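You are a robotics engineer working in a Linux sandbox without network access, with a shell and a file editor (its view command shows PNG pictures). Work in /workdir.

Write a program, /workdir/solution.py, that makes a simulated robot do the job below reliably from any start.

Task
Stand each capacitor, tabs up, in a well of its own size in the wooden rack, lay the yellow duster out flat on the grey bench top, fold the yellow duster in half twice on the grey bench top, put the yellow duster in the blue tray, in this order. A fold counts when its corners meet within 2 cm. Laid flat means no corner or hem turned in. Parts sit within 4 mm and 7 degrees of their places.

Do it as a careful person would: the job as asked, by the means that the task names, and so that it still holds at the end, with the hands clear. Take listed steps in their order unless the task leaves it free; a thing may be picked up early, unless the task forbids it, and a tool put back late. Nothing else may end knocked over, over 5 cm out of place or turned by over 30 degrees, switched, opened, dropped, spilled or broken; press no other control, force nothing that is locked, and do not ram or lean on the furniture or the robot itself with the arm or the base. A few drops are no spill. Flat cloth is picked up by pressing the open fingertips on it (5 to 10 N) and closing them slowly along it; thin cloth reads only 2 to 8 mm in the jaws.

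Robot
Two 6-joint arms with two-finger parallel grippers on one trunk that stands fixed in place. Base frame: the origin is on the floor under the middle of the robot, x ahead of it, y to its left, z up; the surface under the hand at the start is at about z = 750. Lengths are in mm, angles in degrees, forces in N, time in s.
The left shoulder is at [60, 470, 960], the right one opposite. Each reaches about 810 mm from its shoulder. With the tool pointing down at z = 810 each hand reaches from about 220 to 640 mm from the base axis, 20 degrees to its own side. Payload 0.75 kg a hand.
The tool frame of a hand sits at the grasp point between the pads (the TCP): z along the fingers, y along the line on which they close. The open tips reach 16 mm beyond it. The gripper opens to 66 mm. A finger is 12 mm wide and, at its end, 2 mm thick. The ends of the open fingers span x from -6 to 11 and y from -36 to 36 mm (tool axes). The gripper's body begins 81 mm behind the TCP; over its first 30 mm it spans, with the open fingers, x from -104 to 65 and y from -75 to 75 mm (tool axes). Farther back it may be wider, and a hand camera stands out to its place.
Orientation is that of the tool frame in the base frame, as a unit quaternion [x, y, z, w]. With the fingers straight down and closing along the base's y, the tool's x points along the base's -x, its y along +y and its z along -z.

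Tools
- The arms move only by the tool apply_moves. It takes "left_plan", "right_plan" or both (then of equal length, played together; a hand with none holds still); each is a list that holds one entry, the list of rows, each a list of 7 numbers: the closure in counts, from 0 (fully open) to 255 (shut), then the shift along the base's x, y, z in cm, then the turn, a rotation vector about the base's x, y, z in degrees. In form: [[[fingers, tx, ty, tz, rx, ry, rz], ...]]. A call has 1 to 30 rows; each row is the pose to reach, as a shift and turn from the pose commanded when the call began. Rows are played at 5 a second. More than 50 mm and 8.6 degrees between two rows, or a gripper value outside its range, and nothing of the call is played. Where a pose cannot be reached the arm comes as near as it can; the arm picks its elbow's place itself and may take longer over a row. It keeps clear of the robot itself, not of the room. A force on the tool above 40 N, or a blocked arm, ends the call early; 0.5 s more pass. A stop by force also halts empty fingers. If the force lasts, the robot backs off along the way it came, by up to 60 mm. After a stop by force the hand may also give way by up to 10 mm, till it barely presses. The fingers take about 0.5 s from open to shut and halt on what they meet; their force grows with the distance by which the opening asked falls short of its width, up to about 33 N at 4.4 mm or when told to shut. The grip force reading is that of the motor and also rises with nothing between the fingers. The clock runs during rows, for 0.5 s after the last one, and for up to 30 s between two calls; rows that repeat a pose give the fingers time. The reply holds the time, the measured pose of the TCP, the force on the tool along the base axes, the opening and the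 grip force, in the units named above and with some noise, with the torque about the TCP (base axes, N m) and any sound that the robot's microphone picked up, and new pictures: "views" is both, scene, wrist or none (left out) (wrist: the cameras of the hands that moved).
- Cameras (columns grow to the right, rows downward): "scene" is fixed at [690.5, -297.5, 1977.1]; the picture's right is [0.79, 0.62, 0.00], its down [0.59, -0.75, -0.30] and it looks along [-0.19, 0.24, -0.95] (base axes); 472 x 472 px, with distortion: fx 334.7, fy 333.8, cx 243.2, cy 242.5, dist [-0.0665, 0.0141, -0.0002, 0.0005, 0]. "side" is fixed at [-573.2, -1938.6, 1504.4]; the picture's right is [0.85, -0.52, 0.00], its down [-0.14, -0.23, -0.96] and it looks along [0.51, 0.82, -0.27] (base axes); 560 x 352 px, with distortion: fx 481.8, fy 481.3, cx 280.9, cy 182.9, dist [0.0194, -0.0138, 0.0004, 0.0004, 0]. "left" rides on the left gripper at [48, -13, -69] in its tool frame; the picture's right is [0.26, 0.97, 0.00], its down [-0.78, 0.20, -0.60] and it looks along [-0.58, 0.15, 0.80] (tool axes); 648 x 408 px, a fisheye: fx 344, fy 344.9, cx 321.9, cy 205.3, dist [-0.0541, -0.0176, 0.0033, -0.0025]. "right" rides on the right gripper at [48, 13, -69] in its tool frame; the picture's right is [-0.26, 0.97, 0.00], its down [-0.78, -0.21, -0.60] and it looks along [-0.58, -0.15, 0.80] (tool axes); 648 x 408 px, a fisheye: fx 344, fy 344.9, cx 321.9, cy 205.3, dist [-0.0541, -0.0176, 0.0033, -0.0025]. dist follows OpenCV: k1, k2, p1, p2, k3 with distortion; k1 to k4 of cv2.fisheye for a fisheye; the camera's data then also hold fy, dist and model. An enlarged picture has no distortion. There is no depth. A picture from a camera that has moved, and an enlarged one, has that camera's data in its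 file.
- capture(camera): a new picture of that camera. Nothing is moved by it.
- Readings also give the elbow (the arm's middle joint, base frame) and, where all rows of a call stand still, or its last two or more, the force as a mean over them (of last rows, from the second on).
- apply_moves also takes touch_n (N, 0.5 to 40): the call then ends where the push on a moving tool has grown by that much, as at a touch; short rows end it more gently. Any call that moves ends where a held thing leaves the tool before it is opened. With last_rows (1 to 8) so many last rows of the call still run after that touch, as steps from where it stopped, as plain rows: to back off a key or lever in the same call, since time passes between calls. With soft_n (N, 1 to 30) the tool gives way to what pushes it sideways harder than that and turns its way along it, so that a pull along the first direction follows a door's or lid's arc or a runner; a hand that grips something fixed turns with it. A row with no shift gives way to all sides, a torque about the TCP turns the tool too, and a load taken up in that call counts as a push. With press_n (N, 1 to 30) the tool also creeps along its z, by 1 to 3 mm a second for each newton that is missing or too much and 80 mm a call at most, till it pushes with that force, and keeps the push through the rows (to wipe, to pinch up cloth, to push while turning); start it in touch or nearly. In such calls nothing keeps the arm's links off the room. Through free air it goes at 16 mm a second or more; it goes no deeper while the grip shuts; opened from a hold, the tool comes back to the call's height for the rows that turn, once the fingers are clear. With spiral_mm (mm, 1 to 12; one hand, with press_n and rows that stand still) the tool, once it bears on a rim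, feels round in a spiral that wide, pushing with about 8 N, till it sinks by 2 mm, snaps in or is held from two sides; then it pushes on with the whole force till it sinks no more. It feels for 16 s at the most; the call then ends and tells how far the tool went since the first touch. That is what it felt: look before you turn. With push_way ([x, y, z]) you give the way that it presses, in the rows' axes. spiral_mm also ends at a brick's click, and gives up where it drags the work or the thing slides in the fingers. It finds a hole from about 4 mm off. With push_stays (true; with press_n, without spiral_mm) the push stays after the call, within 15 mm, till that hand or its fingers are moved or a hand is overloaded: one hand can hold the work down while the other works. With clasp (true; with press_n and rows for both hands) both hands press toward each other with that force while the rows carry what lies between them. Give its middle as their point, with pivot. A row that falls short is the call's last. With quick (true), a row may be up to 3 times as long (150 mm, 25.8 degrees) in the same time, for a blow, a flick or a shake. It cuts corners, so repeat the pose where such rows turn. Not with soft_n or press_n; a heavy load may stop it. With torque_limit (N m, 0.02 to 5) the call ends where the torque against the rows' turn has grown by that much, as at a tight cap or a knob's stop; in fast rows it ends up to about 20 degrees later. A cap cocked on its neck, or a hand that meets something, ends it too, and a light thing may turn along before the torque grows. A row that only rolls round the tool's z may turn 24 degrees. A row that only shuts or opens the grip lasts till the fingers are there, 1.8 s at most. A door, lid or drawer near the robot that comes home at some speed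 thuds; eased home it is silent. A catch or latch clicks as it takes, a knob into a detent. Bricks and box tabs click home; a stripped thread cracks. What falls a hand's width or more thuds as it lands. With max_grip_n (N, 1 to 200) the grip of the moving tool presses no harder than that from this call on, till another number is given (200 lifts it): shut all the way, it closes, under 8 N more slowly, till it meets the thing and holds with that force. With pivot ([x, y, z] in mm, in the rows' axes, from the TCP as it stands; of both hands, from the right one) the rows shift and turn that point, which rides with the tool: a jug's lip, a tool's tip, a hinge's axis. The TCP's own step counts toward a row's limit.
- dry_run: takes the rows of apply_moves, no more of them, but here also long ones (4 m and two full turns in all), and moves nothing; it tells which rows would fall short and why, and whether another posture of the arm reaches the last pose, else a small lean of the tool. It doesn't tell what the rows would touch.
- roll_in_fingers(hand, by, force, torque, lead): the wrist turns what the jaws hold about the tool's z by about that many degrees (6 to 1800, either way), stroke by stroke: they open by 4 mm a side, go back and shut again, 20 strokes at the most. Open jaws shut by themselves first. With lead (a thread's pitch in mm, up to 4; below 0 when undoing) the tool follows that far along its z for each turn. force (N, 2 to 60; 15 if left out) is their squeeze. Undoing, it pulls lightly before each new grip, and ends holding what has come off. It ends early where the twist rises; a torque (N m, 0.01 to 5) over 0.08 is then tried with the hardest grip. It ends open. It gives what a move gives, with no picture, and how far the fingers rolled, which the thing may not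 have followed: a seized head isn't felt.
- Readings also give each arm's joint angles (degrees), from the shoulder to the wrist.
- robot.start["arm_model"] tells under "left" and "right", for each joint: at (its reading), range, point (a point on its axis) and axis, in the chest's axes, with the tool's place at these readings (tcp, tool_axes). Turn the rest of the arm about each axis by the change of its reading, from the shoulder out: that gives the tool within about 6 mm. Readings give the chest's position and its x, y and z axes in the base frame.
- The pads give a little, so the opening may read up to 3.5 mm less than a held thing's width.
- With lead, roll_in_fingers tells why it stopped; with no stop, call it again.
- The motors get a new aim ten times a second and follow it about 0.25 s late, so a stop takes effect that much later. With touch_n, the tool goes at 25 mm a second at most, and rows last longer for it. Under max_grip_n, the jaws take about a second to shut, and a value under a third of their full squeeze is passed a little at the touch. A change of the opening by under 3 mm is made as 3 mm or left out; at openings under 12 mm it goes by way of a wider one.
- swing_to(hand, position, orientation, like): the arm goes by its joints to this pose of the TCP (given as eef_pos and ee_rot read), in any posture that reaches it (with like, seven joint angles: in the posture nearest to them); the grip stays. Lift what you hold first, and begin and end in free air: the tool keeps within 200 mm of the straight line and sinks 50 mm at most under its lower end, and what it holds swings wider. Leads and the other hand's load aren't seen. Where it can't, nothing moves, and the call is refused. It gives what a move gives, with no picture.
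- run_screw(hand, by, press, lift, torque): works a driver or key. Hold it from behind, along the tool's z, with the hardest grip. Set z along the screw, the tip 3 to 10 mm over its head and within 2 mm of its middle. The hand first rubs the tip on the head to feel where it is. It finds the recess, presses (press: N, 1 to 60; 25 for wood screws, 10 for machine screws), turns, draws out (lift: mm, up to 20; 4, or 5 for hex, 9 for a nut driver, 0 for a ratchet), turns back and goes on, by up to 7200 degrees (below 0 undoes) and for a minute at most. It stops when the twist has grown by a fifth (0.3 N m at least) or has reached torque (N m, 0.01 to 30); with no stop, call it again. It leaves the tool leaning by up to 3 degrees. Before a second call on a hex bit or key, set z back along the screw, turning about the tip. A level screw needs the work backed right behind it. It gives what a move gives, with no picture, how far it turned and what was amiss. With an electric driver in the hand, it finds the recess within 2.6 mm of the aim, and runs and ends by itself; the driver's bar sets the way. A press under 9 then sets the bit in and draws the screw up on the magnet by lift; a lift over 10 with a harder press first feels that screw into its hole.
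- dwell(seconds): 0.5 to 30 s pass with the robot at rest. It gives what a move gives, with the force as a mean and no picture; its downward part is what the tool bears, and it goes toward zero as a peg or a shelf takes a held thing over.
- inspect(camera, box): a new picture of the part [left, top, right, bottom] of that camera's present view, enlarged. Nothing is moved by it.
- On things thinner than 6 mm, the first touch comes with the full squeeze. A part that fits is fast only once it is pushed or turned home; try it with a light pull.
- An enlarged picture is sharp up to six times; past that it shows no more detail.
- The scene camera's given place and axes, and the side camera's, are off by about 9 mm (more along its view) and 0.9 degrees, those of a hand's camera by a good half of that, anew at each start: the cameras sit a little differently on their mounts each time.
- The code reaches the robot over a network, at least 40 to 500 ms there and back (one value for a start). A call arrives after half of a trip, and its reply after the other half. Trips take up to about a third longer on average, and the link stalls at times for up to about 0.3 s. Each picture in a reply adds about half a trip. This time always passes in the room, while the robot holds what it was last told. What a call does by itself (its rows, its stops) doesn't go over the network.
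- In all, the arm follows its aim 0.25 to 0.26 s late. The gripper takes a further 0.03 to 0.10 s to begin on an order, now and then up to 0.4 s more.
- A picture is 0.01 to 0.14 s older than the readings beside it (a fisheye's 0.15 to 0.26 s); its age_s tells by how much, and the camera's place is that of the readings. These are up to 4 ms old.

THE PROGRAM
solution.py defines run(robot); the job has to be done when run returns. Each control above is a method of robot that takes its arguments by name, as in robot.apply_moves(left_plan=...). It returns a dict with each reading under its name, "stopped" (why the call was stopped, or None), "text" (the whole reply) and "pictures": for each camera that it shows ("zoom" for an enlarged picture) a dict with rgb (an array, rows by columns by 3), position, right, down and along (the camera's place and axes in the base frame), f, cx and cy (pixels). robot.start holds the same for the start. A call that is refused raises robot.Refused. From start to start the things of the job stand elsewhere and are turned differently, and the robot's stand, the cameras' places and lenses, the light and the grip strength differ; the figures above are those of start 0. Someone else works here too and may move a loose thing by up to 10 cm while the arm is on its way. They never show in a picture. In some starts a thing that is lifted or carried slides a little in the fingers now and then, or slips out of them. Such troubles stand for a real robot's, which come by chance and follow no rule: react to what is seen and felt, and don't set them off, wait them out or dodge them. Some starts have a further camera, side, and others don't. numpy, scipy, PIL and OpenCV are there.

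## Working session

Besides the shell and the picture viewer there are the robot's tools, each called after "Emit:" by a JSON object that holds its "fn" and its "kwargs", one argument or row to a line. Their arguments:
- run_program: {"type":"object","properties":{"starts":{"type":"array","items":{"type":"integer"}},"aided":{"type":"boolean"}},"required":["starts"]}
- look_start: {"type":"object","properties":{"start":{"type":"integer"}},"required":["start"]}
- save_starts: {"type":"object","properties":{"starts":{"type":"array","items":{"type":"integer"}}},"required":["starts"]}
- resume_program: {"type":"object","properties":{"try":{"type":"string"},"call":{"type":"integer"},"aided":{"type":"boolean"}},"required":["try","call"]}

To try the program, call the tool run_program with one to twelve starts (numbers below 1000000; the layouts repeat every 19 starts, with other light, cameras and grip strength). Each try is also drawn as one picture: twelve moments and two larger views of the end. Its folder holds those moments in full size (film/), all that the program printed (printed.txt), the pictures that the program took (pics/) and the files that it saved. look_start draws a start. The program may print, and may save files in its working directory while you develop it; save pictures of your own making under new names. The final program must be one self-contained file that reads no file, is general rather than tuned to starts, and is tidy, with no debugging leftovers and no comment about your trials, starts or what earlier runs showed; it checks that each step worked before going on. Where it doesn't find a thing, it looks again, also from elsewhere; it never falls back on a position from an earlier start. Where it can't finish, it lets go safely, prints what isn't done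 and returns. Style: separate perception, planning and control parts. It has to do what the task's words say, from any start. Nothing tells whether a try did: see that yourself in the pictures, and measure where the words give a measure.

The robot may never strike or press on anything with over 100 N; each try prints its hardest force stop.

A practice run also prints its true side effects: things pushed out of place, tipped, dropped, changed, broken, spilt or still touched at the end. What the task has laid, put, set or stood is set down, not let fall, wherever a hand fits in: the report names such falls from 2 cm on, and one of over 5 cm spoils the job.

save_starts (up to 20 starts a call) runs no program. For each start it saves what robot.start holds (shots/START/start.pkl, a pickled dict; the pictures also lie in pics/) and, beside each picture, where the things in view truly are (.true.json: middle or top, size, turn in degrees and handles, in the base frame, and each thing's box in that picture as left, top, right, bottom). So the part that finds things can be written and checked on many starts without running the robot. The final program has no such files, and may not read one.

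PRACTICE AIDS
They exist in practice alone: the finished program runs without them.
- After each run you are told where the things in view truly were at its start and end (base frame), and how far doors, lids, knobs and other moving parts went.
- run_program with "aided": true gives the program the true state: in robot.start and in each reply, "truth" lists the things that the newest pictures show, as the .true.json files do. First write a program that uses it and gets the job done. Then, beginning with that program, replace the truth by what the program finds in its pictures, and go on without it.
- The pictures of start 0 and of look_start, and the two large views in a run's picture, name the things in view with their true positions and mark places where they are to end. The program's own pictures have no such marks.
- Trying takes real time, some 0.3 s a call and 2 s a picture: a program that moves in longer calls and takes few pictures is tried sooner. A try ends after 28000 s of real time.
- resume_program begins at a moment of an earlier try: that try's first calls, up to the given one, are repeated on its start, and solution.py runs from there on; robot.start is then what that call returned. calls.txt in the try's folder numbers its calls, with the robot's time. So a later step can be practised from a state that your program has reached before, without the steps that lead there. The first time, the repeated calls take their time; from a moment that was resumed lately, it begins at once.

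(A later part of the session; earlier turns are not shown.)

```bash
cd /workdir && cat src/h_control.py
```

```text
# ======================================================================================================
# Control
# ======================================================================================================

ROW_TIME, MOST_ROWS = 0.2, 30
ROW_SHIFT, ROW_TURN = 48.0, np.radians(8.3)
STIFFNESS = np.array([43.0, 265.0, 227.0, 10.0, 37.0, 10.4])  # of the joints, in N m per radian


class Friction:
    """Learns how far from its aim each joint comes to rest: it sags under its load and drags against its motion."""

    def __init__(self):
        # For each joint, in degrees: offset, sag per N m, drag, drag per N m.
        self.terms = np.array([[0, 0, 0.12, 0], [0, 0.11, 0.2, 0.075], [0, 0.05, 0.15, 0.06]] + [[0, 0, 0.25, 0]] * 3)
        self.spread = np.tile(np.diag(np.array([0.15, 0.04, 0.1, 0.02]) ** 2), (6, 1, 1))

    @staticmethod
    def _factors(torques, ways):
        return np.stack([np.ones(6), torques, -ways, -ways * np.abs(torques)], 1)

    def lag(self, torques, ways):
        return np.radians(np.sum(self._factors(torques, ways) * self.terms, 1))

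    def learn(self, torques, ways, lag, travel):
        """Takes in the lag of those joints that came to rest after moving."""
        misses = np.degrees(lag - self.lag(torques, ways))
        for i, factors in enumerate(self._factors(torques, ways)):
            if abs(ways[i]) > 0.9 and abs(misses[i]) < 1.5:
                self.spread[i] += np.diag([1.0, 0, 0.3, 0]) * (0.02 + 0.002 * min(np.degrees(travel), 30)) ** 2
                gain = self.spread[i] @ factors / (factors @ self.spread[i] @ factors + 0.06 ** 2)
                self.terms[i] += gain * misses[i]
                self.terms[i, 2:] = np.maximum(self.terms[i, 2:], 0.0)
                self.spread[i] -= np.outer(gain, factors @ self.spread[i])

    def expect_new_load(self):
        self.spread[:, 0, 0] += np.array([0, 0.3, 0.2, 0.1, 0.2, 0]) ** 2


class Arm:
    """What is known of one arm: its readings, the pose that it was last told, and its grip."""

    def __init__(self, side, start):
        self.side = side
        self.model, self.friction = ArmModel(side, start), Friction()
        self.frame = View(start['pictures'][side])
        self.bench_colour = bench_colour(self.frame)
        self.command = None
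        self.closure = 0.0
        self.read(start)

    def read(self, reply):
        joints = np.radians(np.array(reply[self.side + '_joint angles'])[Chain.JOINTS])
        pose, jacobian, _ = self.model.chain.forward(joints)
        miss, shifts = reply[self.side + '_eef_pos'] - pose[:3, 3], jacobian[:3]
        self.joints = joints + shifts.T @ np.linalg.solve(shifts @ shifts.T + 150 ** 2 * np.eye(3), miss)
        self.opening = reply[self.side + '_gripper_width']
        self.grip_force = reply[self.side + '_gripper_force']

    @property
    def pose(self):
        return self.model.tool(self.joints)

    @property
    def position(self):
        return self.pose[:3, 3]

    def joints_along(self, poses):
        track, joints = [], self.joints
        for pose in poses:
            joints = self.model.joints_for(pose, joints)
            if joints is None or self.model.chain.margin(joints) < np.radians(1):
                raise Trouble(f'the {self.side} arm does not reach {np.round(pose[:3, 3])}')
            track.append(joints)
        return np.array(track)

    def aims_along(self, track):
        """Joint aims that make up for sag and drag, and the way in which each joint moves last."""
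        aims, ways, former = [], np.zeros(6), self.joints
        for joints in track:
            step = joints - former
            ways = np.where(np.abs(step) > np.radians(0.015), np.sign(step), ways)
            former = np.where(np.abs(step) > np.radians(0.015), joints, former)
            aims.append(joints - self.friction.lag(self.model.chain.weight_torques(joints), ways))
        return aims, ways

    def resting_aim(self, joints):
        """The aim under which the joints stay where they are without creeping."""
        return joints - self.friction.lag(self.model.chain.weight_torques(joints), np.zeros(6))

    def pressing_aim(self, joints, force):
        """The aim under which the fingertips, held up at these joints, press down with this force."""
        pose, jacobian, _ = self.model.chain.forward(joints)
        torques = -force * (jacobian[:3].T + np.cross(jacobian[3:].T, pose[:3, :3] @ TIP)) @ UP / 1000
        lag = self.friction.lag(self.model.chain.weight_torques(joints), np.clip(torques / 0.3, -1, 1))
        return joints + torques / STIFFNESS - lag

    def row(self, command, closure):
        swing = turn_vector(command[:3, :3] @ self.command[:3, :3].T)
        return [float(value) for value in np.r_[closure, (command[:3, 3] - self.command[:3, 3]) / 10, np.degrees(swing)]]


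def closure_for(opening):
    return float(np.clip(255 * (1 - opening / FULL_OPENING), 0, 255))


def separation(first, second):
    """Distance and angle between two poses."""
    return np.linalg.norm(first[:3, 3] - second[:3, 3]), np.linalg.norm(turn_vector(first[:3, :3] @ second[:3, :3].T))


def timed_rows(routes, speed, spin):
    """The poses, row by row, along routes of equally many poses, played together with a gentle start and end."""
    legs = np.array([[separation(a, b) for a, b in zip(route, route[1:])] for route in routes]).max(0)
    ends = np.r_[0, np.cumsum(np.maximum(legs[:, 0] / speed, np.degrees(legs[:, 1]) / spin) + 1e-6)]
    count = int(np.ceil(ends[-1] / ROW_TIME + (0.9 if ends[-1] > 0.05 else 0)))
    paces = np.minimum(1.0, np.minimum(np.arange(1, count + 1), np.arange(count, 0, -1)) / 2)
    marks = np.interp(np.cumsum(paces) / paces.sum() * ends[-1], ends, np.arange(len(ends)))
    spots = [(min(int(mark), len(legs) - 1), mark - min(int(mark), len(legs) - 1)) for mark in marks]
    return [[blend(route[leg], route[leg + 1], share) for leg, share in spots] for route in routes]


def within_row_limits(starts, commands):
    """The rows of commands for several arms, with more put in wherever a step would be too long."""
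    rows, former = [], starts
    for row in zip(*commands):
        steps = np.array([separation(a, b) for a, b in zip(former, row)]) / (ROW_SHIFT, ROW_TURN)
        parts = int(steps.max()) + 1
        rows += [[blend(a, b, (i + 1) / parts) for a, b in zip(former, row)] for i in range(parts)]
        former = row
    return rows


class Rig:
    """The robot's two arms and its cameras. Poses are true ones, as far as the arms' models know."""

    def __init__(self, robot):
        self.robot = robot
        self.left, self.right = self.arms = tuple(Arm(side, robot.start) for side in ('left', 'right'))
        scene = View(robot.start['pictures']['scene'])
        self.scene_pose, self.scene_given, self.scene_colour = scene.pose, scene.pose, bench_colour(scene)
        self.scene_frame = scene

    def _call(self, control, **arguments):
        reply = getattr(self.robot, control)(**arguments)
        if 'left_joint angles' in reply:
            for arm in self.arms:
                arm.read(reply)
        return reply

    def _swing(self, arm, joints):
        command = arm.model.chain.pose(arm.resting_aim(joints))
        reply = self._call('swing_to', hand=arm.side, position=command[:3, 3].tolist(),
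                           orientation=Rotation.from_matrix(command[:3, :3]).as_quat().tolist(),
                           like=np.insert(np.degrees(joints), 2, 0.0).tolist())
        arm.command = None if reply['stopped'] else command

    def know_command(self, arm):
        """Rows count from the pose last told, which a stop or a press changes; a swing on the spot sets it anew."""
        for _ in range(3):
            if arm.command is None:
                self._swing(arm, arm.joints)
        if arm.command is None:
            raise Trouble(f'the {arm.side} arm is held up')

    def _play(self, arms, rows, closures=None, **options):
        """Plays rows of commands; gives the last reply."""
        calls = -(-len(rows) // MOST_ROWS)
        for part in np.array_split(np.arange(len(rows)), calls):
            plans = {arm.side + '_plan': [[arm.row(rows[k][i], arm.closure if closures is None else closures[k][i])
                                           for k in part]] for i, arm in enumerate(arms)}
            reply = self._call('apply_moves', **plans, **options)
            for i, arm in enumerate(arms):
                arm.command = None if reply['stopped'] else rows[part[-1]][i]
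            if reply['stopped']:
                break
        return reply

    def move(self, routes, speed=160.0, spin=36.0, free=True):
        """Takes each arm through its list of poses; with `free` nothing is to hold the hands back."""
        arms = list(routes)
        for arm in arms:
            self.know_command(arm)
        timed = timed_rows([[arm.pose] + list(routes[arm]) for arm in arms], speed, spin)
        tracks = [arm.joints_along(poses) for arm, poses in zip(arms, timed)]
        plans = [arm.aims_along(track) for arm, track in zip(arms, tracks)]
        commands = [[arm.model.chain.pose(aim) for aim in aims + [aims[-1], arm.resting_aim(track[-1])]]
                    for arm, track, (aims, _) in zip(arms, tracks, plans)]
        before = [arm.joints for arm in arms]
        reply = self._play(arms, within_row_limits([arm.command for arm in arms], commands))
        if reply['stopped']:
            raise Trouble(reply['stopped'])
        for arm, track, (aims, ways), was in zip(arms, tracks, plans, before):
            if np.abs(arm.joints - track[-1]).max() > np.radians(1.4 if free else 4.0):
                arm.command = None                # the robot has changed the order, to keep clear of itself
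            elif free:
                moved = np.abs(arm.joints - was) > np.radians(0.08)
                arm.friction.learn(arm.model.chain.weight_torques(arm.joints), ways * moved,
                                   arm.joints - aims[-1], np.abs(track[-1] - was).max())

    def go(self, arm, *poses, **manner):
        self.move({arm: poses}, **manner)

    def settle(self, arm, pose, tolerance=0.5, tries=4):
        """Corrects the hand's pose till it is within `tolerance` mm."""
        for _ in range(tries):
            distance, angle = separation(arm.pose, pose)
            if distance + 60 * angle < tolerance:
                return
            self.go(arm, pose, speed=60)

    def press(self, routes, forces, openings=None):
        """Takes the fingertips through these poses, one to a row, pressing down with this force, or with a force each.

        `openings` holds the grips' opening for each row.
        """
        arms = list(routes)
        for arm in arms:
            self.know_command(arm)
        commands = [[arm.model.chain.pose(arm.pressing_aim(joints, force)) for joints in arm.joints_along(routes[arm])]
                    for arm, force in zip(arms, np.broadcast_to(forces, len(arms)))]
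        rows = within_row_limits([arm.command for arm in arms], commands)
        closures = [[arm.closure for arm in arms]] * len(rows)
        if openings is not None:
            closures[-len(openings):] = [[closure_for(opening)] * len(arms) for opening in openings]
        for arm, closure in zip(arms, closures[-1]):
            arm.closure = closure
        return self._play(arms, rows, closures)

    def grip(self, openings, rows=1, **options):
        """Sets the openings of the hands, which stand still, over so many rows."""
        arms = list(openings)
        for arm in arms:
            self.know_command(arm)
        closures = np.linspace([arm.closure for arm in arms], [closure_for(openings[arm]) for arm in arms], rows + 1)[1:]
        for arm, closure in zip(arms, closures[-1]):
            arm.closure = closure
        self._play(arms, [[arm.command for arm in arms]] * rows, closures, **options)

    def look(self, arm, points=None):
        """A picture from a hand's camera, enlarged round `points` if they are given."""
        if points is None:
            view = View(self._call('capture', camera=arm.side)['pictures'][arm.side])
            arm.bench_colour = bench_colour(view, arm.bench_colour)
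            arm.joints = arm.model.joints_behind(view, arm.joints)
            pose = arm.pose @ arm.model.seat
        else:
            box = arm.frame.placed(arm.pose @ arm.model.seat).box_round(points)
            view = View(self._call('inspect', camera=arm.side, box=box)['pictures']['zoom'])
            arm.bench_colour = bench_colour(view, arm.bench_colour)
            pose = arm.pose @ arm.model.seat @ inverse(arm.model.chain.pose(arm.joints) @ arm.model.mount) @ view.pose
        view.rgb *= GREY / arm.bench_colour
        return view.placed(pose)

    def overview(self, points=None):
        """A picture from the scene camera, enlarged round `points` if they are given."""
        if points is None:
            view = View(self._call('capture', camera='scene')['pictures']['scene'])
        else:
            box = self.scene_frame.placed(self.scene_pose).box_round(points)
            view = View(self._call('inspect', camera='scene', box=box)['pictures']['zoom'])
        self.scene_colour = bench_colour(view, self.scene_colour)
        view.rgb *= GREY / self.scene_colour
        return view.placed(self.scene_pose @ inverse(self.scene_given) @ view.pose)
```

```bash
cd /workdir && cat src/g_planning.py src/e_duster.py
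```

```text
# ======================================================================================================
# Planning: what is in the way, and poses that keep clear of it
# ======================================================================================================

STAND_FRONT, STAND_TOP_Z = 178.0, 832.0      # the robot's own stand


def box_surface(low, high, spacing):
    axes = [np.linspace(a, b, int((b - a) / spacing) + 2) for a, b in zip(low, high)]
    points = np.stack(np.meshgrid(*axes), -1).reshape(-1, 3)
    return points[np.any(np.isclose(points, low) | np.isclose(points, high), 1)]


def finger_points(opening):
    """Points on the two fingers, in the tool frame."""
    depth, across, face, side = (part.ravel() for part in np.meshgrid(
        [16, 8, 0, -10, -20, -32, -45, -60], np.linspace(-1, 1, 5), [0, 1], [-1, 1]))
    width, thickness = np.interp(depth, (-45, 16), (23, 7)), np.interp(depth, (-45, 16), (18, 3))
    return np.stack([2 + across * width, side * (opening / 2 + face * thickness), depth], 1)


HAND_BODY = np.vstack([box_surface(low, high, 18) for low, high in (
    ((-26, -76, -110), (26, 76, -64)), ((28, -34, -100), (68, 34, -55)),
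    ((-116, -25, -140), (-60, 25, -84)), ((-42, -42, -225), (42, 42, -110)))])


def hand_points(opening):
    return np.vstack([finger_points(opening), HAND_BODY])


def distance_to_block(points, top, size):
    """From a block that stands on the bench; `top` is the pose of the middle of its upper face."""
    local = carry(inverse(top), points)
    return outside(np.c_[np.abs(local[:, :2]) - size[:2] / 2, local[:, 2]])


@dataclass
class Room:
    """What is known of the things on the bench."""
    bench: np.ndarray = None
    card: np.ndarray = None
    tray: np.ndarray = None
    rack: np.ndarray = None
    capacitors: list = field(default_factory=list)

    @property
    def wall(self):
        return self.bench[1, 3] + BENCH_SIZE[1] / 2 + WALL_GAP

    def well_floor(self, well):
        return carry(self.rack, WELLS[well][1]) - WELL_DEPTH * UP

    def free_wells(self, kind):
        taken = [each.well for each in self.capacitors]
        return [well for well, (size, _) in enumerate(WELLS) if size == kind and well not in taken]

    def loose_capacitors(self):
        return [each for each in self.capacitors if each.well is None]

    def place_rack(self, pose):
        self.rack = pose
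        for each in self.capacitors:
            if each.well is not None:
                each.pose = make_pose(self.well_floor(each.well))

    def open_bench(self, points):
        """Which points lie on the bench, but not under the rack or the card."""
        return (within(carry(inverse(self.bench), points), BENCH_SIZE, 5) & (self.furniture_gaps(points) > WALL_GAP - 5)
                & ~within(carry(inverse(self.rack), points), RACK_SIZE, 5))

    def furniture_gaps(self, points):
        """Each point's distance from the wall, the robot's stand and the instruction card."""
        gaps = np.minimum(self.wall - points[:, 1], outside(np.c_[points[:, 0] - STAND_FRONT, points[:, 2] - STAND_TOP_Z]))
        if self.card is not None:
            local = carry(inverse(self.card), points)
            front = local @ unit((-CARD_SIZE[2], 0, CARD_RIDGE))
            gaps = np.minimum(gaps, outside(np.c_[front, np.abs(local[:, 1]) - CARD_SIZE[1] / 2]))
        return gaps

    def thing_gaps(self, points, spared=()):
        """Each point's distance from the rack, the tray and the capacitors, but for those `spared`."""
        gaps = [distance_to_block(points, getattr(self, name), size)
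                for name, size in (('rack', RACK_SIZE), ('tray', TRAY_SIZE))
                if getattr(self, name) is not None and not any(name is other for other in spared)]
        gaps += [each.distances(points) for each in self.capacitors if not any(each is other for other in spared)]
        return np.min(gaps + [np.full(len(points), np.inf)], 0)

    def clearance(self, pose, opening=FULL_OPENING, spared=()):
        """How near a hand comes to anything; the furniture's place is less sure, so it counts as nearer."""
        points = carry(pose, hand_points(opening))
        return min(self.furniture_gaps(points).min() - 8, self.thing_gaps(points, spared).min(),
                   carry(pose, HAND_BODY)[:, 2].min() - BENCH_Z)


def ease_of(model, pose):
    """How many degrees the arm is from a limit, from full stretch or from a straight wrist at this pose."""
    joints = model.joints_for(pose)
    if joints is None:
        return -1.0
    return float(np.degrees(min(model.chain.margin(joints), joints[2] - np.radians(12), joints[4] - np.radians(6))))


def viewing_pose(model, target, axes, distance, ahead=14.0):
    """The pose from which the hand's camera sees `target` so many degrees ahead of the fingers' direction."""
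    way = np.array([-np.sin(np.radians(ahead)), 0.0, np.cos(np.radians(ahead))])
    return make_pose(target - axes @ (model.seat[:3, 3] * (1, 0, 1) + distance * way), axes)


# Yaw, lean, roll, the camera's distance, and how far ahead of the fingers the rack appears.
SURVEY_STAGES = (
    ('left', ((-25, -3, 0, 420, 42), (0, -5, 0, 420, 42), (30, -3, 0, 420, 42), (65, 10, 0, 390, 38))),
    ('left', ((35, 25, 10, 290, 14), (30, 5, -22, 270, 14), (0, 3, 0, 270, 14), (-30, 5, 18, 270, 14), (-15, 28, 0, 290, 14),
              (5, 12, 0, 290, 30))),
    ('right', ((65, 25, 0, 470, 30), (85, 10, 0, 480, 42), (45, 22, 22, 480, 36), (70, 32, -20, 560, 34),
               (100, 22, 15, 600, 44), (60, 18, 25, 640, 48), (80, 38, 0, 600, 28), (78, 12, -12, 700, 52))))
SURVEY_FLOOR_Z = 895.0


def survey_poses(room, model, ways):
    """Varied poses from which a hand's camera sees the rack."""
    poses = []
    for yaw, lean, roll, distance, ahead in ways:
        for more in itertools.product((0, 40, 80, 120), (0, 10, 20), (0, 20)):
            pose = viewing_pose(model, room.rack[:3, 3], tool_axes(yaw + more[2], lean + more[1], roll), distance + more[0], ahead)
            pose = lifted(pose, max(0.0, SURVEY_FLOOR_Z - pose[2, 3]))
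            if ease_of(model, pose) > 8 and room.clearance(pose) > 30:
                poses.append(pose)
                break
    return poses


def resting_pose(side):
    return make_pose((260, 500, 1040) if side == 'left' else (280, -440, 1020), tool_axes())


def arm_solids(model, joints):
    """Point sets whose hulls hold the arm."""
    _, _, (_, shoulder, elbow, _, wrist, _) = model.chain.forward(joints)
    ball = 42 * unit(box_surface((-1, -1, -1), (1, 1, 1), 1.5))
    tool = model.tool(joints)
    return [np.vstack([shoulder + ball, elbow + ball]), np.vstack([elbow + ball, wrist + ball]),
            carry(tool, HAND_BODY), carry(tool, finger_points(FULL_OPENING))]


def hidden_by_fingers(view, tool, opening):
    """Mask of what the hand's own fingers, and the lens's rim, hide in its camera's picture."""
    pixels = np.stack(np.meshgrid(*map(np.arange, view.size)), -1)
    hidden = np.linalg.norm(pixels - view.centre, axis=-1) > (318 if view.model == 'fisheye' else np.inf)
    for side in (-1, 1):
        outline_of_finger = [(x, side * (opening / 2 + y), z) for z, xs, ys in ((17.5, (-5, 9), (-0.5, 4)), (-50, (-23, 27), (4, 34)))
                             for x in xs for y in ys]
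        hidden |= view.covered_by(carry(tool, outline_of_finger))
    return hidden


GRIP_DEPTH = 14.0                            # of the pads, below a capacitor's lid
GRIP_ROOM, RELEASE_ROOM = 14.0, 8.0          # by how much the fingers open wider than a capacitor


def upright_hold(kind, lean):
    """The pose in the tool frame of an upright capacitor that is taken with this lean."""
    axes = tool_axes(0, lean)
    return inverse(make_pose((kind.height - GRIP_DEPTH) * UP - axes @ PAD, axes))


def hand_for(held, foot, yaw):
    """The hand's pose that stands a held capacitor on `foot`."""
    return level_pose(*foot, np.radians(yaw)) @ inverse(held)


def best_yaw(room, model, capacitor, held, foot, room_to_open):
    """The merit and the yaw of the best way to come down on `foot` with this hold; the yaw is None if there is no way."""
    best, opening = (-np.inf, None), 2 * capacitor.kind.radius + room_to_open
    natural = np.degrees(bearing(foot - model.chain.shoulder)) / 2
    for yaw in sorted(np.arange(-120.0, 121.0, 10.0), key=lambda yaw: abs(yaw - natural)):
        pose, detour = hand_for(held, foot, yaw), 0.06 * abs(yaw - natural)
        if 9.0 - detour <= best[0]:
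            break
        gap = min(room.clearance(lifted(pose, height), opening, (capacitor,)) for height in (0, 20, 45))
        if gap > 1.5:
            ease = min(ease_of(model, lifted(pose, height)) for height in (-5, 110))
            merit = min(gap, 9.0) - detour - 0.3 * max(0.0, 20 - ease)
            if ease > 4 and merit > best[0]:
                best = (merit, yaw)
    return best


def plan_transfer(room, model, capacitor, well):
    """Merit, lean and yaw for taking a capacitor such that it can be stood in this well; None if there is no way."""
    plans = []
    for lean in (0.0, 10.0, 20.0, 28.0, 36.0):
        held = upright_hold(capacitor.kind, lean)
        first, yaw = best_yaw(room, model, capacitor, held, capacitor.foot, GRIP_ROOM)
        second, _ = best_yaw(room, model, capacitor, held, room.well_floor(well), RELEASE_ROOM)
        if np.isfinite(first + second):
            plans.append((first + second - 0.1 * lean, lean, yaw))
            if plans[-1][0] > 14:
                break
    return max(plans, default=None)


def next_transfer(room, model):
    """The capacitor to take next, its well, and the lean and yaw of the grip; those near the rack go first."""
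    best = None
    for capacitor in sorted(room.loose_capacitors(), key=lambda each: flat_distance(each.foot, room.rack[:3, 3])):
        for well in room.free_wells(capacitor.kind):
            plan = plan_transfer(room, model, capacitor, well) if capacitor.upright else None
            if plan is not None:
                if best is None or plan[0] > best[0]:
                    best = (plan[0], capacitor, well, *plan[1:])
                break
        if best is not None and best[0] > 11:
            break
    return None if best is None else best[1:]


def free_spots(room, capacitor, near):
    """Places on the bench where a capacitor can stand with room round it, the nearest first."""
    front = room.bench[0, 3] - BENCH_SIZE[0] / 2
    spots = at_height(np.array(list(itertools.product(np.arange(front + 45, 560, 20), np.arange(280, room.wall - 90, 20)))), BENCH_Z)
    spots = spots[np.minimum(room.thing_gaps(spots + 20 * UP, (capacitor,)), room.furniture_gaps(spots)) > capacitor.kind.radius + 25]
    return spots[np.argsort(flat_distance(spots, near))]


def scouting_poses(room, model, shift):
    """Poses from which the left hand's camera sees its half of the bench, and the rack from several sides."""
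    poses, front = [], room.bench[0, 3] - BENCH_SIZE[0] / 2
    places = [((front + 25, room.wall - back), 0, -10) for back in (490, 330, 170)]
    places += [(room.rack[:2, 3] + offset, yaw, 0) for offset, yaw in (((-60, 90), -10), ((20, -10), 0), ((-70, -110), 15))]
    for place, yaw, lean in places:
        for back, more in ((0, 0), (40, 5), (80, 10), (120, 20), (170, 30)):
            x, y = np.asarray(place) + shift[:2] - (back, 0)
            pose = make_pose((max(x, 250), min(y, room.wall - 130), 985.0), tool_axes(yaw, lean + more))
            if ease_of(model, pose) > 8 and room.clearance(pose) > 25:
                poses.append(pose)
                break
    return poses


def least_gap(room, start, end, points, spared):
    """How near these points of the tool frame come to anything on the straight way between two poses."""
    count = int(np.linalg.norm(end[:3, 3] - start[:3, 3]) / 15) + 5
    swept = np.vstack([carry(blend(start, end, share), points) for share in np.linspace(0, 1, count)])
    return min(room.thing_gaps(swept, spared).min(), room.furniture_gaps(swept).min() + 6)


def route_over(room, start, end, points, spared=(), floor=0.0):
    """Poses that lead up from `start`, across as low as is safe but not under `floor`, and down to `end`."""
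    for height in max(min(start[2, 3], end[2, 3]), floor) + np.arange(0.0, 200.0, 12.0):
        first, second = (lifted(pose, max(0.0, height - pose[2, 3])) for pose in (start, end))
        if least_gap(room, first, second, points, spared) > 14:
            break
    return [first, second, end]


# ======================================================================================================
# Perception: the duster
# ======================================================================================================

def cloth_colour(rgb):
    return ramp(-blueness(rgb), 0.12, 0.4)


def stripe_colour(rgb):
    return ramp(-shares(rgb)[0], -0.8, -0.6)


@dataclass(eq=False)
class Corner:
    """A corner of the duster's outline; `sides` lead away from it, and `likeness` tells if the pattern suits a true one."""
    point: np.ndarray
    sides: np.ndarray
    likeness: float

    @property
    def inward(self):
        return unit(self.sides.sum(0))

    @property
    def true(self):
        return self.likeness > 0.6


class Footprint:
    """The duster as it lies on a level, from pictures and their masks; each picture fills in what those before it hide."""

    def __init__(self, pictures, grid):
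        self.grid, self.seen = grid, np.zeros(grid.points.shape[:2], bool)
        self.rgb = np.full(grid.points.shape, GREY, np.float32)
        for view, hidden in pictures:
            new = (view.sample(grid.points, ~hidden) > 0.99) & ~self.seen
            self.rgb[new] = view.sample(grid.points, smooth(view.rgb, 0.5))[new]
            self.seen |= new
        cloth = cv2.morphologyEx((cloth_colour(self.rgb) > 0.5).astype(np.uint8), cv2.MORPH_OPEN, np.ones((3, 3)))
        contours = [each for each in cv2.findContours(cloth, cv2.RETR_EXTERNAL, cv2.CHAIN_APPROX_NONE)[0]
                    if cv2.contourArea(each) * grid.step ** 2 > 600 and self._yellow_within(each)]
        self.cloth = cv2.drawContours(np.zeros_like(cloth), contours, -1, 1, cv2.FILLED) > 0
        self.outlines = [grid.point(each[:, 0]) for each in contours]

    def _yellow_within(self, contour):
        inside = cv2.drawContours(np.zeros(self.seen.shape, np.uint8), [contour], -1, 1, cv2.FILLED) > 0
        return np.mean(blueness(self.rgb[inside]) < -0.42) > 0.2

    @property
    def points(self):
        return self.grid.points[self.cloth]

    @property
    def area(self):
        return self.cloth.sum() * self.grid.step ** 2

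    def value(self, image, points):
        return values_at(image, self.grid.cell(points), 0.0)

    def unseen_border(self):
        """Points of the outline at which the duster may go on out of sight."""
        points = np.vstack(self.outlines + [np.zeros((0, 3))])
        return points[self.value(cv2.erode(self.seen.astype(np.uint8), np.ones((5, 5)), borderValue=0), points) < 0.5]

    def _likeness(self, point, sides):
        u, v = np.meshgrid(np.arange(2.0, 64.0), np.arange(2.0, 64.0))
        points = point + u[..., None] * sides[0] + v[..., None] * sides[1]
        shown = self.value(self.cloth, points) > 0.99
        if shown.mean() < 0.6:
            return 0.0
        stripes = self.value(stripe_colour(self.rgb), points)[shown]
        patterns = [smooth(((u + a) % CHECK < STRIPE) | ((v + b) % CHECK < STRIPE), 2.0)[shown]
                    for a, b in itertools.product((0, STRIPE), repeat=2)]
        return max(unit(stripes - stripes.mean()) @ unit(pattern - pattern.mean()) for pattern in patterns)

    def _corner_at(self, line, index):
        reach = np.linalg.norm(line - line[index], axis=1)
        arms = []
        for way in (-1, 1):
            run = (index + way * np.arange(min(len(line), int(60 / self.grid.step)))) % len(line)
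            run = run[:np.argmax(np.r_[reach[run], np.inf] > 32)]
            points = line[run[reach[run] > 6]]
            if len(points) < 8:
                return None
            _, spread, axes = np.linalg.svd(points - points.mean(0), full_matrices=False)
            if spread[1] > 1.3 * np.sqrt(len(points)) or self.value(self.seen, points + 3 * unit(line[index] - line.mean(0))).mean() < 0.6:
                return None
            arms.append((points.mean(0), axes[0] * np.sign(axes[0] @ (points.mean(0) - line[index]))))
        (first, first_way), (second, second_way) = arms
        if abs(first_way @ second_way) > 0.45:
            return None
        sides = np.array([first_way, second_way])
        point = first + first_way * np.linalg.solve((sides * [[1], [-1]]).T[:2], (second - first)[:2])[0]
        if np.linalg.norm(point - line[index]) > 9 or self.value(self.cloth, (point + 15 * sides.sum(0))[None])[0] < 0.5:
            return None
        return Corner(point, sides, self._likeness(point, sides))

    def corners(self):
        """The outline's square corners, the truest first."""
        found, span = [], int(20 / self.grid.step)
        for line in self.outlines:
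            sharpness = np.sum(unit(np.roll(line, span, 0) - line) * unit(np.roll(line, -span, 0) - line), 1)
            for index in np.argsort(-sharpness):
                if sharpness[index] < -0.6:
                    break
                if sharpness[index] >= sharpness.take(np.arange(index - span // 2, index + span // 2), mode='wrap').max():
                    corner = self._corner_at(line, index)
                    if corner is not None and all(flat_distance(corner.point, other.point) > 10 for other in found):
                        found.append(corner)
        return sorted(found, key=lambda corner: -corner.likeness)
```

```bash
cd /workdir && cat src/j_survey.py src/k_racking.py src/f_calibration.py
```

```text
# ======================================================================================================
# The job: looking round
# ======================================================================================================

def hidden_by_arms(rig, view):
    return np.any([view.covered_by(solid) for arm in rig.arms for solid in arm_solids(arm.model, arm.joints)], 0)


def hand_view(rig, arm):
    """A picture from a hand's camera and the mask of what its fingers hide."""
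    view = rig.look(arm)
    return view, hidden_by_fingers(view, arm.pose, arm.opening)


def rack_points(rack, margin=15.0):
    return carry(rack, box_corners(RACK_SIZE + 2 * margin))


def find_furniture(rig, room):
    scene = rig.overview()
    room.bench = find_bench(scene)
    room.card = find_card(scene, room.bench)
    room.tray = find_tray(scene, level_pose(500, 0, BENCH_Z + TRAY_SIZE[2], 0), 400, 88)


def hidden_by_capacitors(room, view):
    return np.any([view.covered_by(each.hull(1.5)) for each in room.capacitors] + [np.zeros(view.rgb.shape[:2], bool)], 0)


def rack_from_above(rig, room):
    """Finds the rack with the scene camera; gives that camera's shot of it."""
    view = rig.overview()
    rough = search_rack(view, level_pose(520, 200, RACK_TOP_Z, -np.pi / 2), 320, 88, hidden_by_arms(rig, view))
    view = rig.overview(rack_points(rough, 25))
    hidden = hidden_by_arms(rig, view)
    room.place_rack(search_rack(view, rough, 12, 4, hidden))
    hidden |= hidden_by_capacitors(room, view)
    level, free = (fit_rack(view, room.rack, level, hidden) for level in (True, False))
    if level is None or free is None or not free.sure:
        raise Trouble('the scene camera does not show the rack')
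    room.place_rack(level.pose)
    return RackShot.of(None, None, inverse(rig.scene_pose) @ free.pose, free.information)


def photograph_rack(rig, room, arm, ways):
    """Takes one hand round the rack; gives its shots of the rack, and each whole picture with the joints behind it."""
    shots, pictures = [], []
    for pose in survey_poses(room, arm.model, ways):
        rig.go(arm, pose)
        view, hidden = hand_view(rig, arm)
        pictures.append((view, arm.joints))
        rough = aim_at_rack(view, room.rack, hidden)
        if np.linalg.norm(view.position - rough[:3, 3]) > 350:
            view = rig.look(arm, rack_points(rough))
        for _ in range(2):
            sighting = fit_rack(view, rough, level=False, hidden=hidden_by_fingers(view, arm.pose, arm.opening))
            if sighting is not None and sighting.support > 150 and sighting.share > 0.65:
                shots.append(RackShot.of(arm.model, arm.joints, inverse(arm.pose @ arm.model.seat) @ sighting.pose, sighting.information))
                break
            rough = rough if sighting is None else sighting.pose
    return shots, pictures


def calibrate_on_rack(rig, room):
    """Calibrates both arms and the scene camera, in stages; gives the left hand's views."""
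    rig.move({arm: [resting_pose(arm.side)] for arm in rig.arms})
    find_furniture(rig, room)
    shots, pictures, fingers = [rack_from_above(rig, room)], {arm: [] for arm in rig.arms}, {}
    for side, ways in SURVEY_STAGES:
        arm = getattr(rig, side)
        if arm is rig.right:
            rig.go(rig.left, lifted(rig.left.pose, max(0.0, 960 - rig.left.position[2])), resting_pose('left'))
        new_shots, new_pictures = photograph_rack(rig, room, arm, ways)
        if len(new_shots) < len(ways) / 2:
            raise Trouble(f'the {side} hand does not see the rack')
        shots, pictures[arm] = shots + new_shots, pictures[arm] + new_pictures
        views = [view.placed(arm.model.mount) for view, _ in pictures[arm]]
        fingers[arm.model] = (views[0], find_fingertips(views))
        rig.scene_pose, room.rack, trusted = calibrate(shots, fingers, rig.scene_given, room.rack)
        if not trusted[0] or trusted.mean() < 0.75:
            raise Trouble('the cameras do not agree on the rack')
        if ways is SURVEY_STAGES[0][1]:
            find_furniture(rig, room)
    rig.go(rig.right, resting_pose('right'))
    rack = room.rack
    rack_from_above(rig, room)
    if separation(rack, room.rack)[0] > 3:
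        raise Trouble('the rack has been moved')
    find_furniture(rig, room)
    model = rig.left.model
    return [view.placed(model.tool(joints) @ model.seat) for view, joints in pictures[rig.left]]


def survey(rig):
    """Finds the fixed things and calibrates the robot; gives the room and the left hand's views of it."""
    room = Room()
    for _ in range(3):
        try:
            return room, calibrate_on_rack(rig, room)
        except Trouble as trouble:
            print(f'Looking round again: {trouble}.')
    raise Trouble('the robot could not be calibrated on the rack')


# ======================================================================================================
# The job: the capacitors
# ======================================================================================================

TRAVEL_Z = 875.0                             # an empty hand at this height passes over everything that stands


def travel(rig, room, arm, pose):
    """Takes an empty hand to a pose, over the things on the bench."""
    rig.go(arm, *route_over(room, arm.pose, pose, hand_points(FULL_OPENING), floor=TRAVEL_Z))


def track_rack(room, view, hidden):
    """Corrects the rack's pose from a picture; tells whether that shows it about where it was."""
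    sighting = fit_rack(view, room.rack, level=True, hidden=hidden | hidden_by_capacitors(room, view))
    if sighting is None or not sighting.sure:
        return False
    change = pose_change(inverse(room.rack) @ sighting.pose)[[0, 1, 5]]
    x, y, yaw = np.linalg.solve(sighting.information + np.diag([4.0, 4.0, 20.0]), sighting.information @ change)
    room.place_rack(room.rack @ level_pose(x, y, 0, np.radians(yaw)))
    return True


def list_capacitors(room, views, masks):
    """Replaces what is known of the capacitors by what these views show."""
    middle = level_pose(room.bench[0, 3] - 100, room.wall - 330, BENCH_Z, 0)
    found = find_standing(views, masks, middle, (500, 660))
    seated = find_standing(views, masks, lifted(room.rack, -WELL_DEPTH), RACK_SIZE + 30)
    room.capacitors = []
    for well, (kind, _) in enumerate(WELLS):
        if any(each.kind == kind and flat_distance(each.foot, room.well_floor(well)) < 5 for _, each in seated):
            room.capacitors.append(Capacitor(kind, make_pose(room.well_floor(well)), well))
    for _, each in found:
        if room.open_bench(each.foot[None])[0] and sum(other.kind == each.kind for other in room.capacitors) < 2:
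            room.capacitors.append(each)


def scout(rig, room, turn_number):
    """Looks for the rack and all capacitors anew; each turn looks from somewhat other places."""
    arm, pictures = rig.left, []
    arm.closure = 0.0
    for pose in scouting_poses(room, arm.model, 35 * min(turn_number, 1) * heading(2.4 * turn_number)):
        travel(rig, room, arm, pose)
        pictures.append(hand_view(rig, arm))
    if not any([track_rack(room, view, hidden) for view, hidden in pictures[::-1]][:3]):
        rig.go(arm, resting_pose('left'))
        rack_from_above(rig, room)
    list_capacitors(room, *zip(*pictures))


def sight_standing(rig, arm, capacitor):
    """Looks at a capacitor from just above it; gives its foot, or None if it isn't there."""
    view, hidden = hand_view(rig, arm)
    found = find_standing([view], [hidden], make_pose(capacitor.foot), (110, 110), (capacitor.kind,), step=1.0)
    near = [each for score, each in found if score > 0.3 and flat_distance(each.foot, capacitor.foot) < 8]
    return fit_standing(view, near[0], hidden) if near else None


def holds(arm, kind):
    return -4.5 < arm.opening - 2 * kind.radius < 2.5 and arm.grip_force > 8


def take_capacitor(rig, room, capacitor, lean, yaw):
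    """Grips an upright capacitor; gives the hold."""
    arm, kind = rig.left, capacitor.kind
    held = upright_hold(kind, lean)
    arm.closure = closure_for(2 * kind.radius + GRIP_ROOM)
    travel(rig, room, arm, lifted(hand_for(held, capacitor.foot, yaw), 48))
    foot = sight_standing(rig, arm, capacitor)
    if foot is None:
        raise Trouble(f'the {kind.name} capacitor is not where it was')
    capacitor.pose = make_pose(foot)
    grip = hand_for(held, foot, yaw)
    rig.go(arm, lifted(grip, 30), grip, speed=80)
    rig.settle(arm, grip, tolerance=2.0, tries=2)
    rig.grip({arm: 0.0}, rows=4)
    if not holds(arm, kind):
        raise Trouble(f'the fingers missed the {kind.name} capacitor')
    arm.friction.expect_new_load()
    view, hidden = hand_view(rig, arm)
    held = shifted(held, (inverse(arm.pose) @ make_pose(foot) - held)[:3, 3] * (1, 0, 1))
    return Hold(kind, held, view.placed(arm.model.seat), hidden)


def carry_capacitor(rig, room, capacitor, hold, foot, yaw):
    """Carries a capacitor till its foot is there, and looks; tells if it has stayed fast, and if the rack is in its place."""
    arm = rig.left
    points = np.vstack([hand_points(arm.opening), Capacitor(hold.kind, hold.pose).hull(4)])
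    rig.go(arm, *route_over(room, arm.pose, hand_for(hold.pose, foot, yaw), points, (capacitor,)), speed=120)
    view, hidden = hand_view(rig, arm)
    if not holds(arm, hold.kind):
        raise Trouble(f'the {hold.kind.name} capacitor has slipped out')
    slide = hold.update(view.placed(arm.model.seat))
    capacitor.pose = arm.pose @ hold.pose
    return slide < 2, track_rack(room, view, hidden)


def let_go(rig, capacitor):
    arm = rig.left
    rig.grip({arm: 2 * capacitor.kind.radius + RELEASE_ROOM}, rows=2)
    arm.friction.expect_new_load()
    rig.go(arm, lifted(arm.pose, 50), speed=100, free=False)


def stand_in_well(rig, room, capacitor, hold, well):
    """Lowers a held capacitor into a well; if it meets the rim, it is lifted and aimed anew."""
    arm, misses, rack_sought = rig.left, 0, False
    for _ in range(12):
        _, yaw = best_yaw(room, arm.model, capacitor, hold.pose, room.well_floor(well), RELEASE_ROOM)
        if yaw is None:
            raise Trouble(f'there is no way into the {hold.kind.name} well')

        def over_rim(height):
            aside = (misses > 1) * 1.5 * heading(2.4 * misses)
            return hand_for(hold.pose, room.well_floor(well) + aside + (WELL_DEPTH + height) * UP, yaw)

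        fast, rack_seen = carry_capacitor(rig, room, capacitor, hold, room.well_floor(well) + (WELL_DEPTH + 20) * UP, yaw)
        if not rack_seen and not rack_sought:
            carry_capacitor(rig, room, capacitor, hold, np.array([300.0, room.wall - 200, TRAVEL_Z]), yaw)
            rack_from_above(rig, room)
            rack_sought = True
        elif fast:
            rig.go(arm, over_rim(4), speed=50)
            rig.settle(arm, over_rim(4), tolerance=1.3, tries=3)
            rig.go(arm, over_rim(-7), speed=20, free=False)
            if (arm.pose @ hold.pose)[2, 3] < RACK_TOP_Z - 3.5:
                rig.go(arm, over_rim(-WELL_DEPTH - 1.5), speed=30, free=False)
                if (arm.pose @ hold.pose)[2, 3] < RACK_TOP_Z - WELL_DEPTH + 5:
                    capacitor.well, capacitor.pose = well, make_pose(room.well_floor(well))
                    return let_go(rig, capacitor)
            rig.go(arm, over_rim(20), speed=50, free=False)
            misses, rack_sought = misses + 1, False
    raise Trouble(f'the {hold.kind.name} capacitor does not go into its well')


def set_capacitor_down(rig, room, capacitor, hold):
    """Stands a held capacitor on the nearest free part of the bench."""
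    arm = rig.left
    for foot in free_spots(room, capacitor, arm.position):
        _, yaw = best_yaw(room, arm.model, capacitor, hold.pose, foot, RELEASE_ROOM)
        if yaw is not None:
            carry_capacitor(rig, room, capacitor, hold, foot + 20 * UP, yaw)
            rig.go(arm, hand_for(hold.pose, foot + 6 * UP, yaw), speed=50)
            rig.go(arm, hand_for(hold.pose, foot - 1.5 * UP, yaw), speed=20, free=False)
            capacitor.pose = make_pose(foot)
            return let_go(rig, capacitor)


def back_off(rig, arm):
    """Takes an empty hand straight up, clear of the things on the bench."""
    rig.grip({arm: min(FULL_OPENING, arm.opening + RELEASE_ROOM)})
    rig.go(arm, lifted(arm.pose, max(0.0, TRAVEL_Z - arm.position[2])), speed=80, free=False)


def move_capacitor(rig, room, capacitor, well, lean, yaw):
    """Takes one capacitor to its well; if that fails, the hand ends empty and clear, and the trouble is passed on."""
    arm, hold = rig.left, None
    try:
        hold = take_capacitor(rig, room, capacitor, lean, yaw)
        stand_in_well(rig, room, capacitor, hold, well)
    except Trouble:
        if hold is not None and holds(arm, hold.kind):
            set_capacitor_down(rig, room, capacitor, hold)
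        back_off(rig, arm)
        raise


def rack_capacitors(rig, room, views):
    """Stands all capacitors in their wells, and sees that they are there."""
    arm = rig.left
    list_capacitors(room, views, [hidden_by_fingers(view, view.pose @ inverse(arm.model.seat), FULL_OPENING) for view in views])
    if len(room.capacitors) < len(WELLS):
        scout(rig, room, 0)
    for turn_number in range(8):
        try:
            while (transfer := next_transfer(room, arm.model)) is not None:
                move_capacitor(rig, room, *transfer)
        except Trouble as trouble:
            print(f'Looking again: {trouble}.')
        scout(rig, room, turn_number)
        if not any(room.free_wells(kind) for kind in KINDS):
            return
    raise Trouble('not all capacitors are in their wells')

# ======================================================================================================
# Calibration: where the hands and the cameras truly are
# ======================================================================================================

class ArmModel:
    """An arm's true geometry: its readings corrected for joint offsets, sag, base tilt and the camera's seat."""
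    OFFSETS, SAG, BASE, SEAT, FLANGE = slice(0, 6), slice(6, 12), slice(12, 18), slice(18, 24), slice(24, 27)
    SPREADS = np.array([1.5, 1.5, 1.5, 3, 3, 3] + [1e-4, 0.03, 0.05, 0.1, 0.1, 1e-4]
                       + [1, 1, 1, 0.5, 0.5, 1e-4] + [5, 5, 6, 0.5, 0.5, 0.5] + [1, 1, 0.7])

    def __init__(self, side, start):
        self.chain = Chain(start['arm_model'][side], np.array(start['chest position']))
        self.mount = inverse(self.chain.tool) @ View(start['pictures'][side]).pose
        self.errors = np.zeros(len(self.SPREADS))

    def _base(self):
        foot = make_pose(self.chain.points[0])
        return foot @ small_pose(self.errors[self.BASE]) @ inverse(foot)

    def _slack(self, torques):
        return np.radians(self.errors[self.OFFSETS] + self.errors[self.SAG] * torques)

    def tool(self, joints, torques=None):
        torques = self.chain.weight_torques(joints) if torques is None else torques
        return self._base() @ self.chain.pose(joints + self._slack(torques)) @ make_pose(self.errors[self.FLANGE])

    @property
    def seat(self):
        """The camera's pose in the tool frame."""
        return make_pose(self.errors[self.SEAT][:3]) @ self.mount @ small_pose(np.r_[0, 0, 0, self.errors[self.SEAT][3:]])

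    def joints_for(self, pose, seed=None):
        """The joint readings at which the tool truly has this pose, or None."""
        pose = inverse(self._base()) @ pose @ make_pose(-self.errors[self.FLANGE])
        joints = self.chain.direct(pose) if seed is None else self.chain.backward(pose, seed + self._slack(0.0))
        return None if joints is None else joints - self._slack(self.chain.weight_torques(joints))

    def joints_behind(self, view, seed):
        """The joint readings that go with a picture of this hand's camera."""
        joints = self.chain.backward(view.pose @ inverse(self.mount), seed)
        return seed if joints is None else joints


@dataclass
class RackShot:
    """The rack as seen from one camera; `model` and `joints` are None for the scene camera."""
    model: object
    joints: object
    in_camera: np.ndarray
    weight: np.ndarray

    @staticmethod
    def of(model, joints, in_camera, information):
        floor = np.diag(np.array([0.2, 0.2, 0.2, 0.05, 0.05, 0.05]) ** 2)
        spread = 0.3 * np.linalg.inv(information) + floor
        return RackShot(model, joints, in_camera, np.linalg.cholesky(np.linalg.inv(spread)).T)


def calibrate(shots, fingers, scene_pose, rack):
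    """Sets the arms' errors so that all shots agree; gives the scene camera's pose, the rack's, and the shots that fit.

    `fingers` holds, for each arm's model, a view of its camera and the pixels of the fingertips in it.
    """
    models, count = list(fingers), len(ArmModel.SPREADS)
    spreads = np.r_[np.tile(ArmModel.SPREADS, len(models)), [7, 7, 12, 0.9, 0.9, 0.9], [50, 50, 0.1]]
    torques = [None if shot.model is None else shot.model.chain.weight_torques(shot.joints) for shot in shots]

    def unpack(scaled):
        values = scaled * spreads
        for i, model in enumerate(models):
            model.errors = values[i * count:(i + 1) * count]
        return scene_pose @ small_pose(values[-9:-3]), rack @ level_pose(values[-3], values[-2], 0, values[-1])

    def misfits(scaled):
        scene, place = unpack(scaled)
        parts = []
        for shot, torque, counts in zip(shots, torques, trusted):
            camera = scene if shot.model is None else shot.model.tool(shot.joints, torque) @ shot.model.seat
            parts.append(counts * shot.weight @ pose_change(inverse(camera @ shot.in_camera) @ place))
        for model, (view, pixels) in fingers.items():
            if pixels is not None:
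                parts.append((view.placed(model.seat).project(FINGER_CORNER * [[1, -1, 1], [1, 1, 1]]) - pixels).ravel())
        return np.concatenate(parts + [scaled])

    scaled, trusted = np.zeros(len(spreads)), np.ones(len(shots), bool)
    while True:
        scaled = least_squares(misfits, scaled, max_nfev=5).x
        sizes = np.sqrt(np.mean(misfits(scaled)[:6 * len(shots)].reshape(-1, 6) ** 2, 1))
        if sizes.max() < 2.5:
            return (*unpack(scaled), trusted)
        trusted[sizes.argmax()] = False
```

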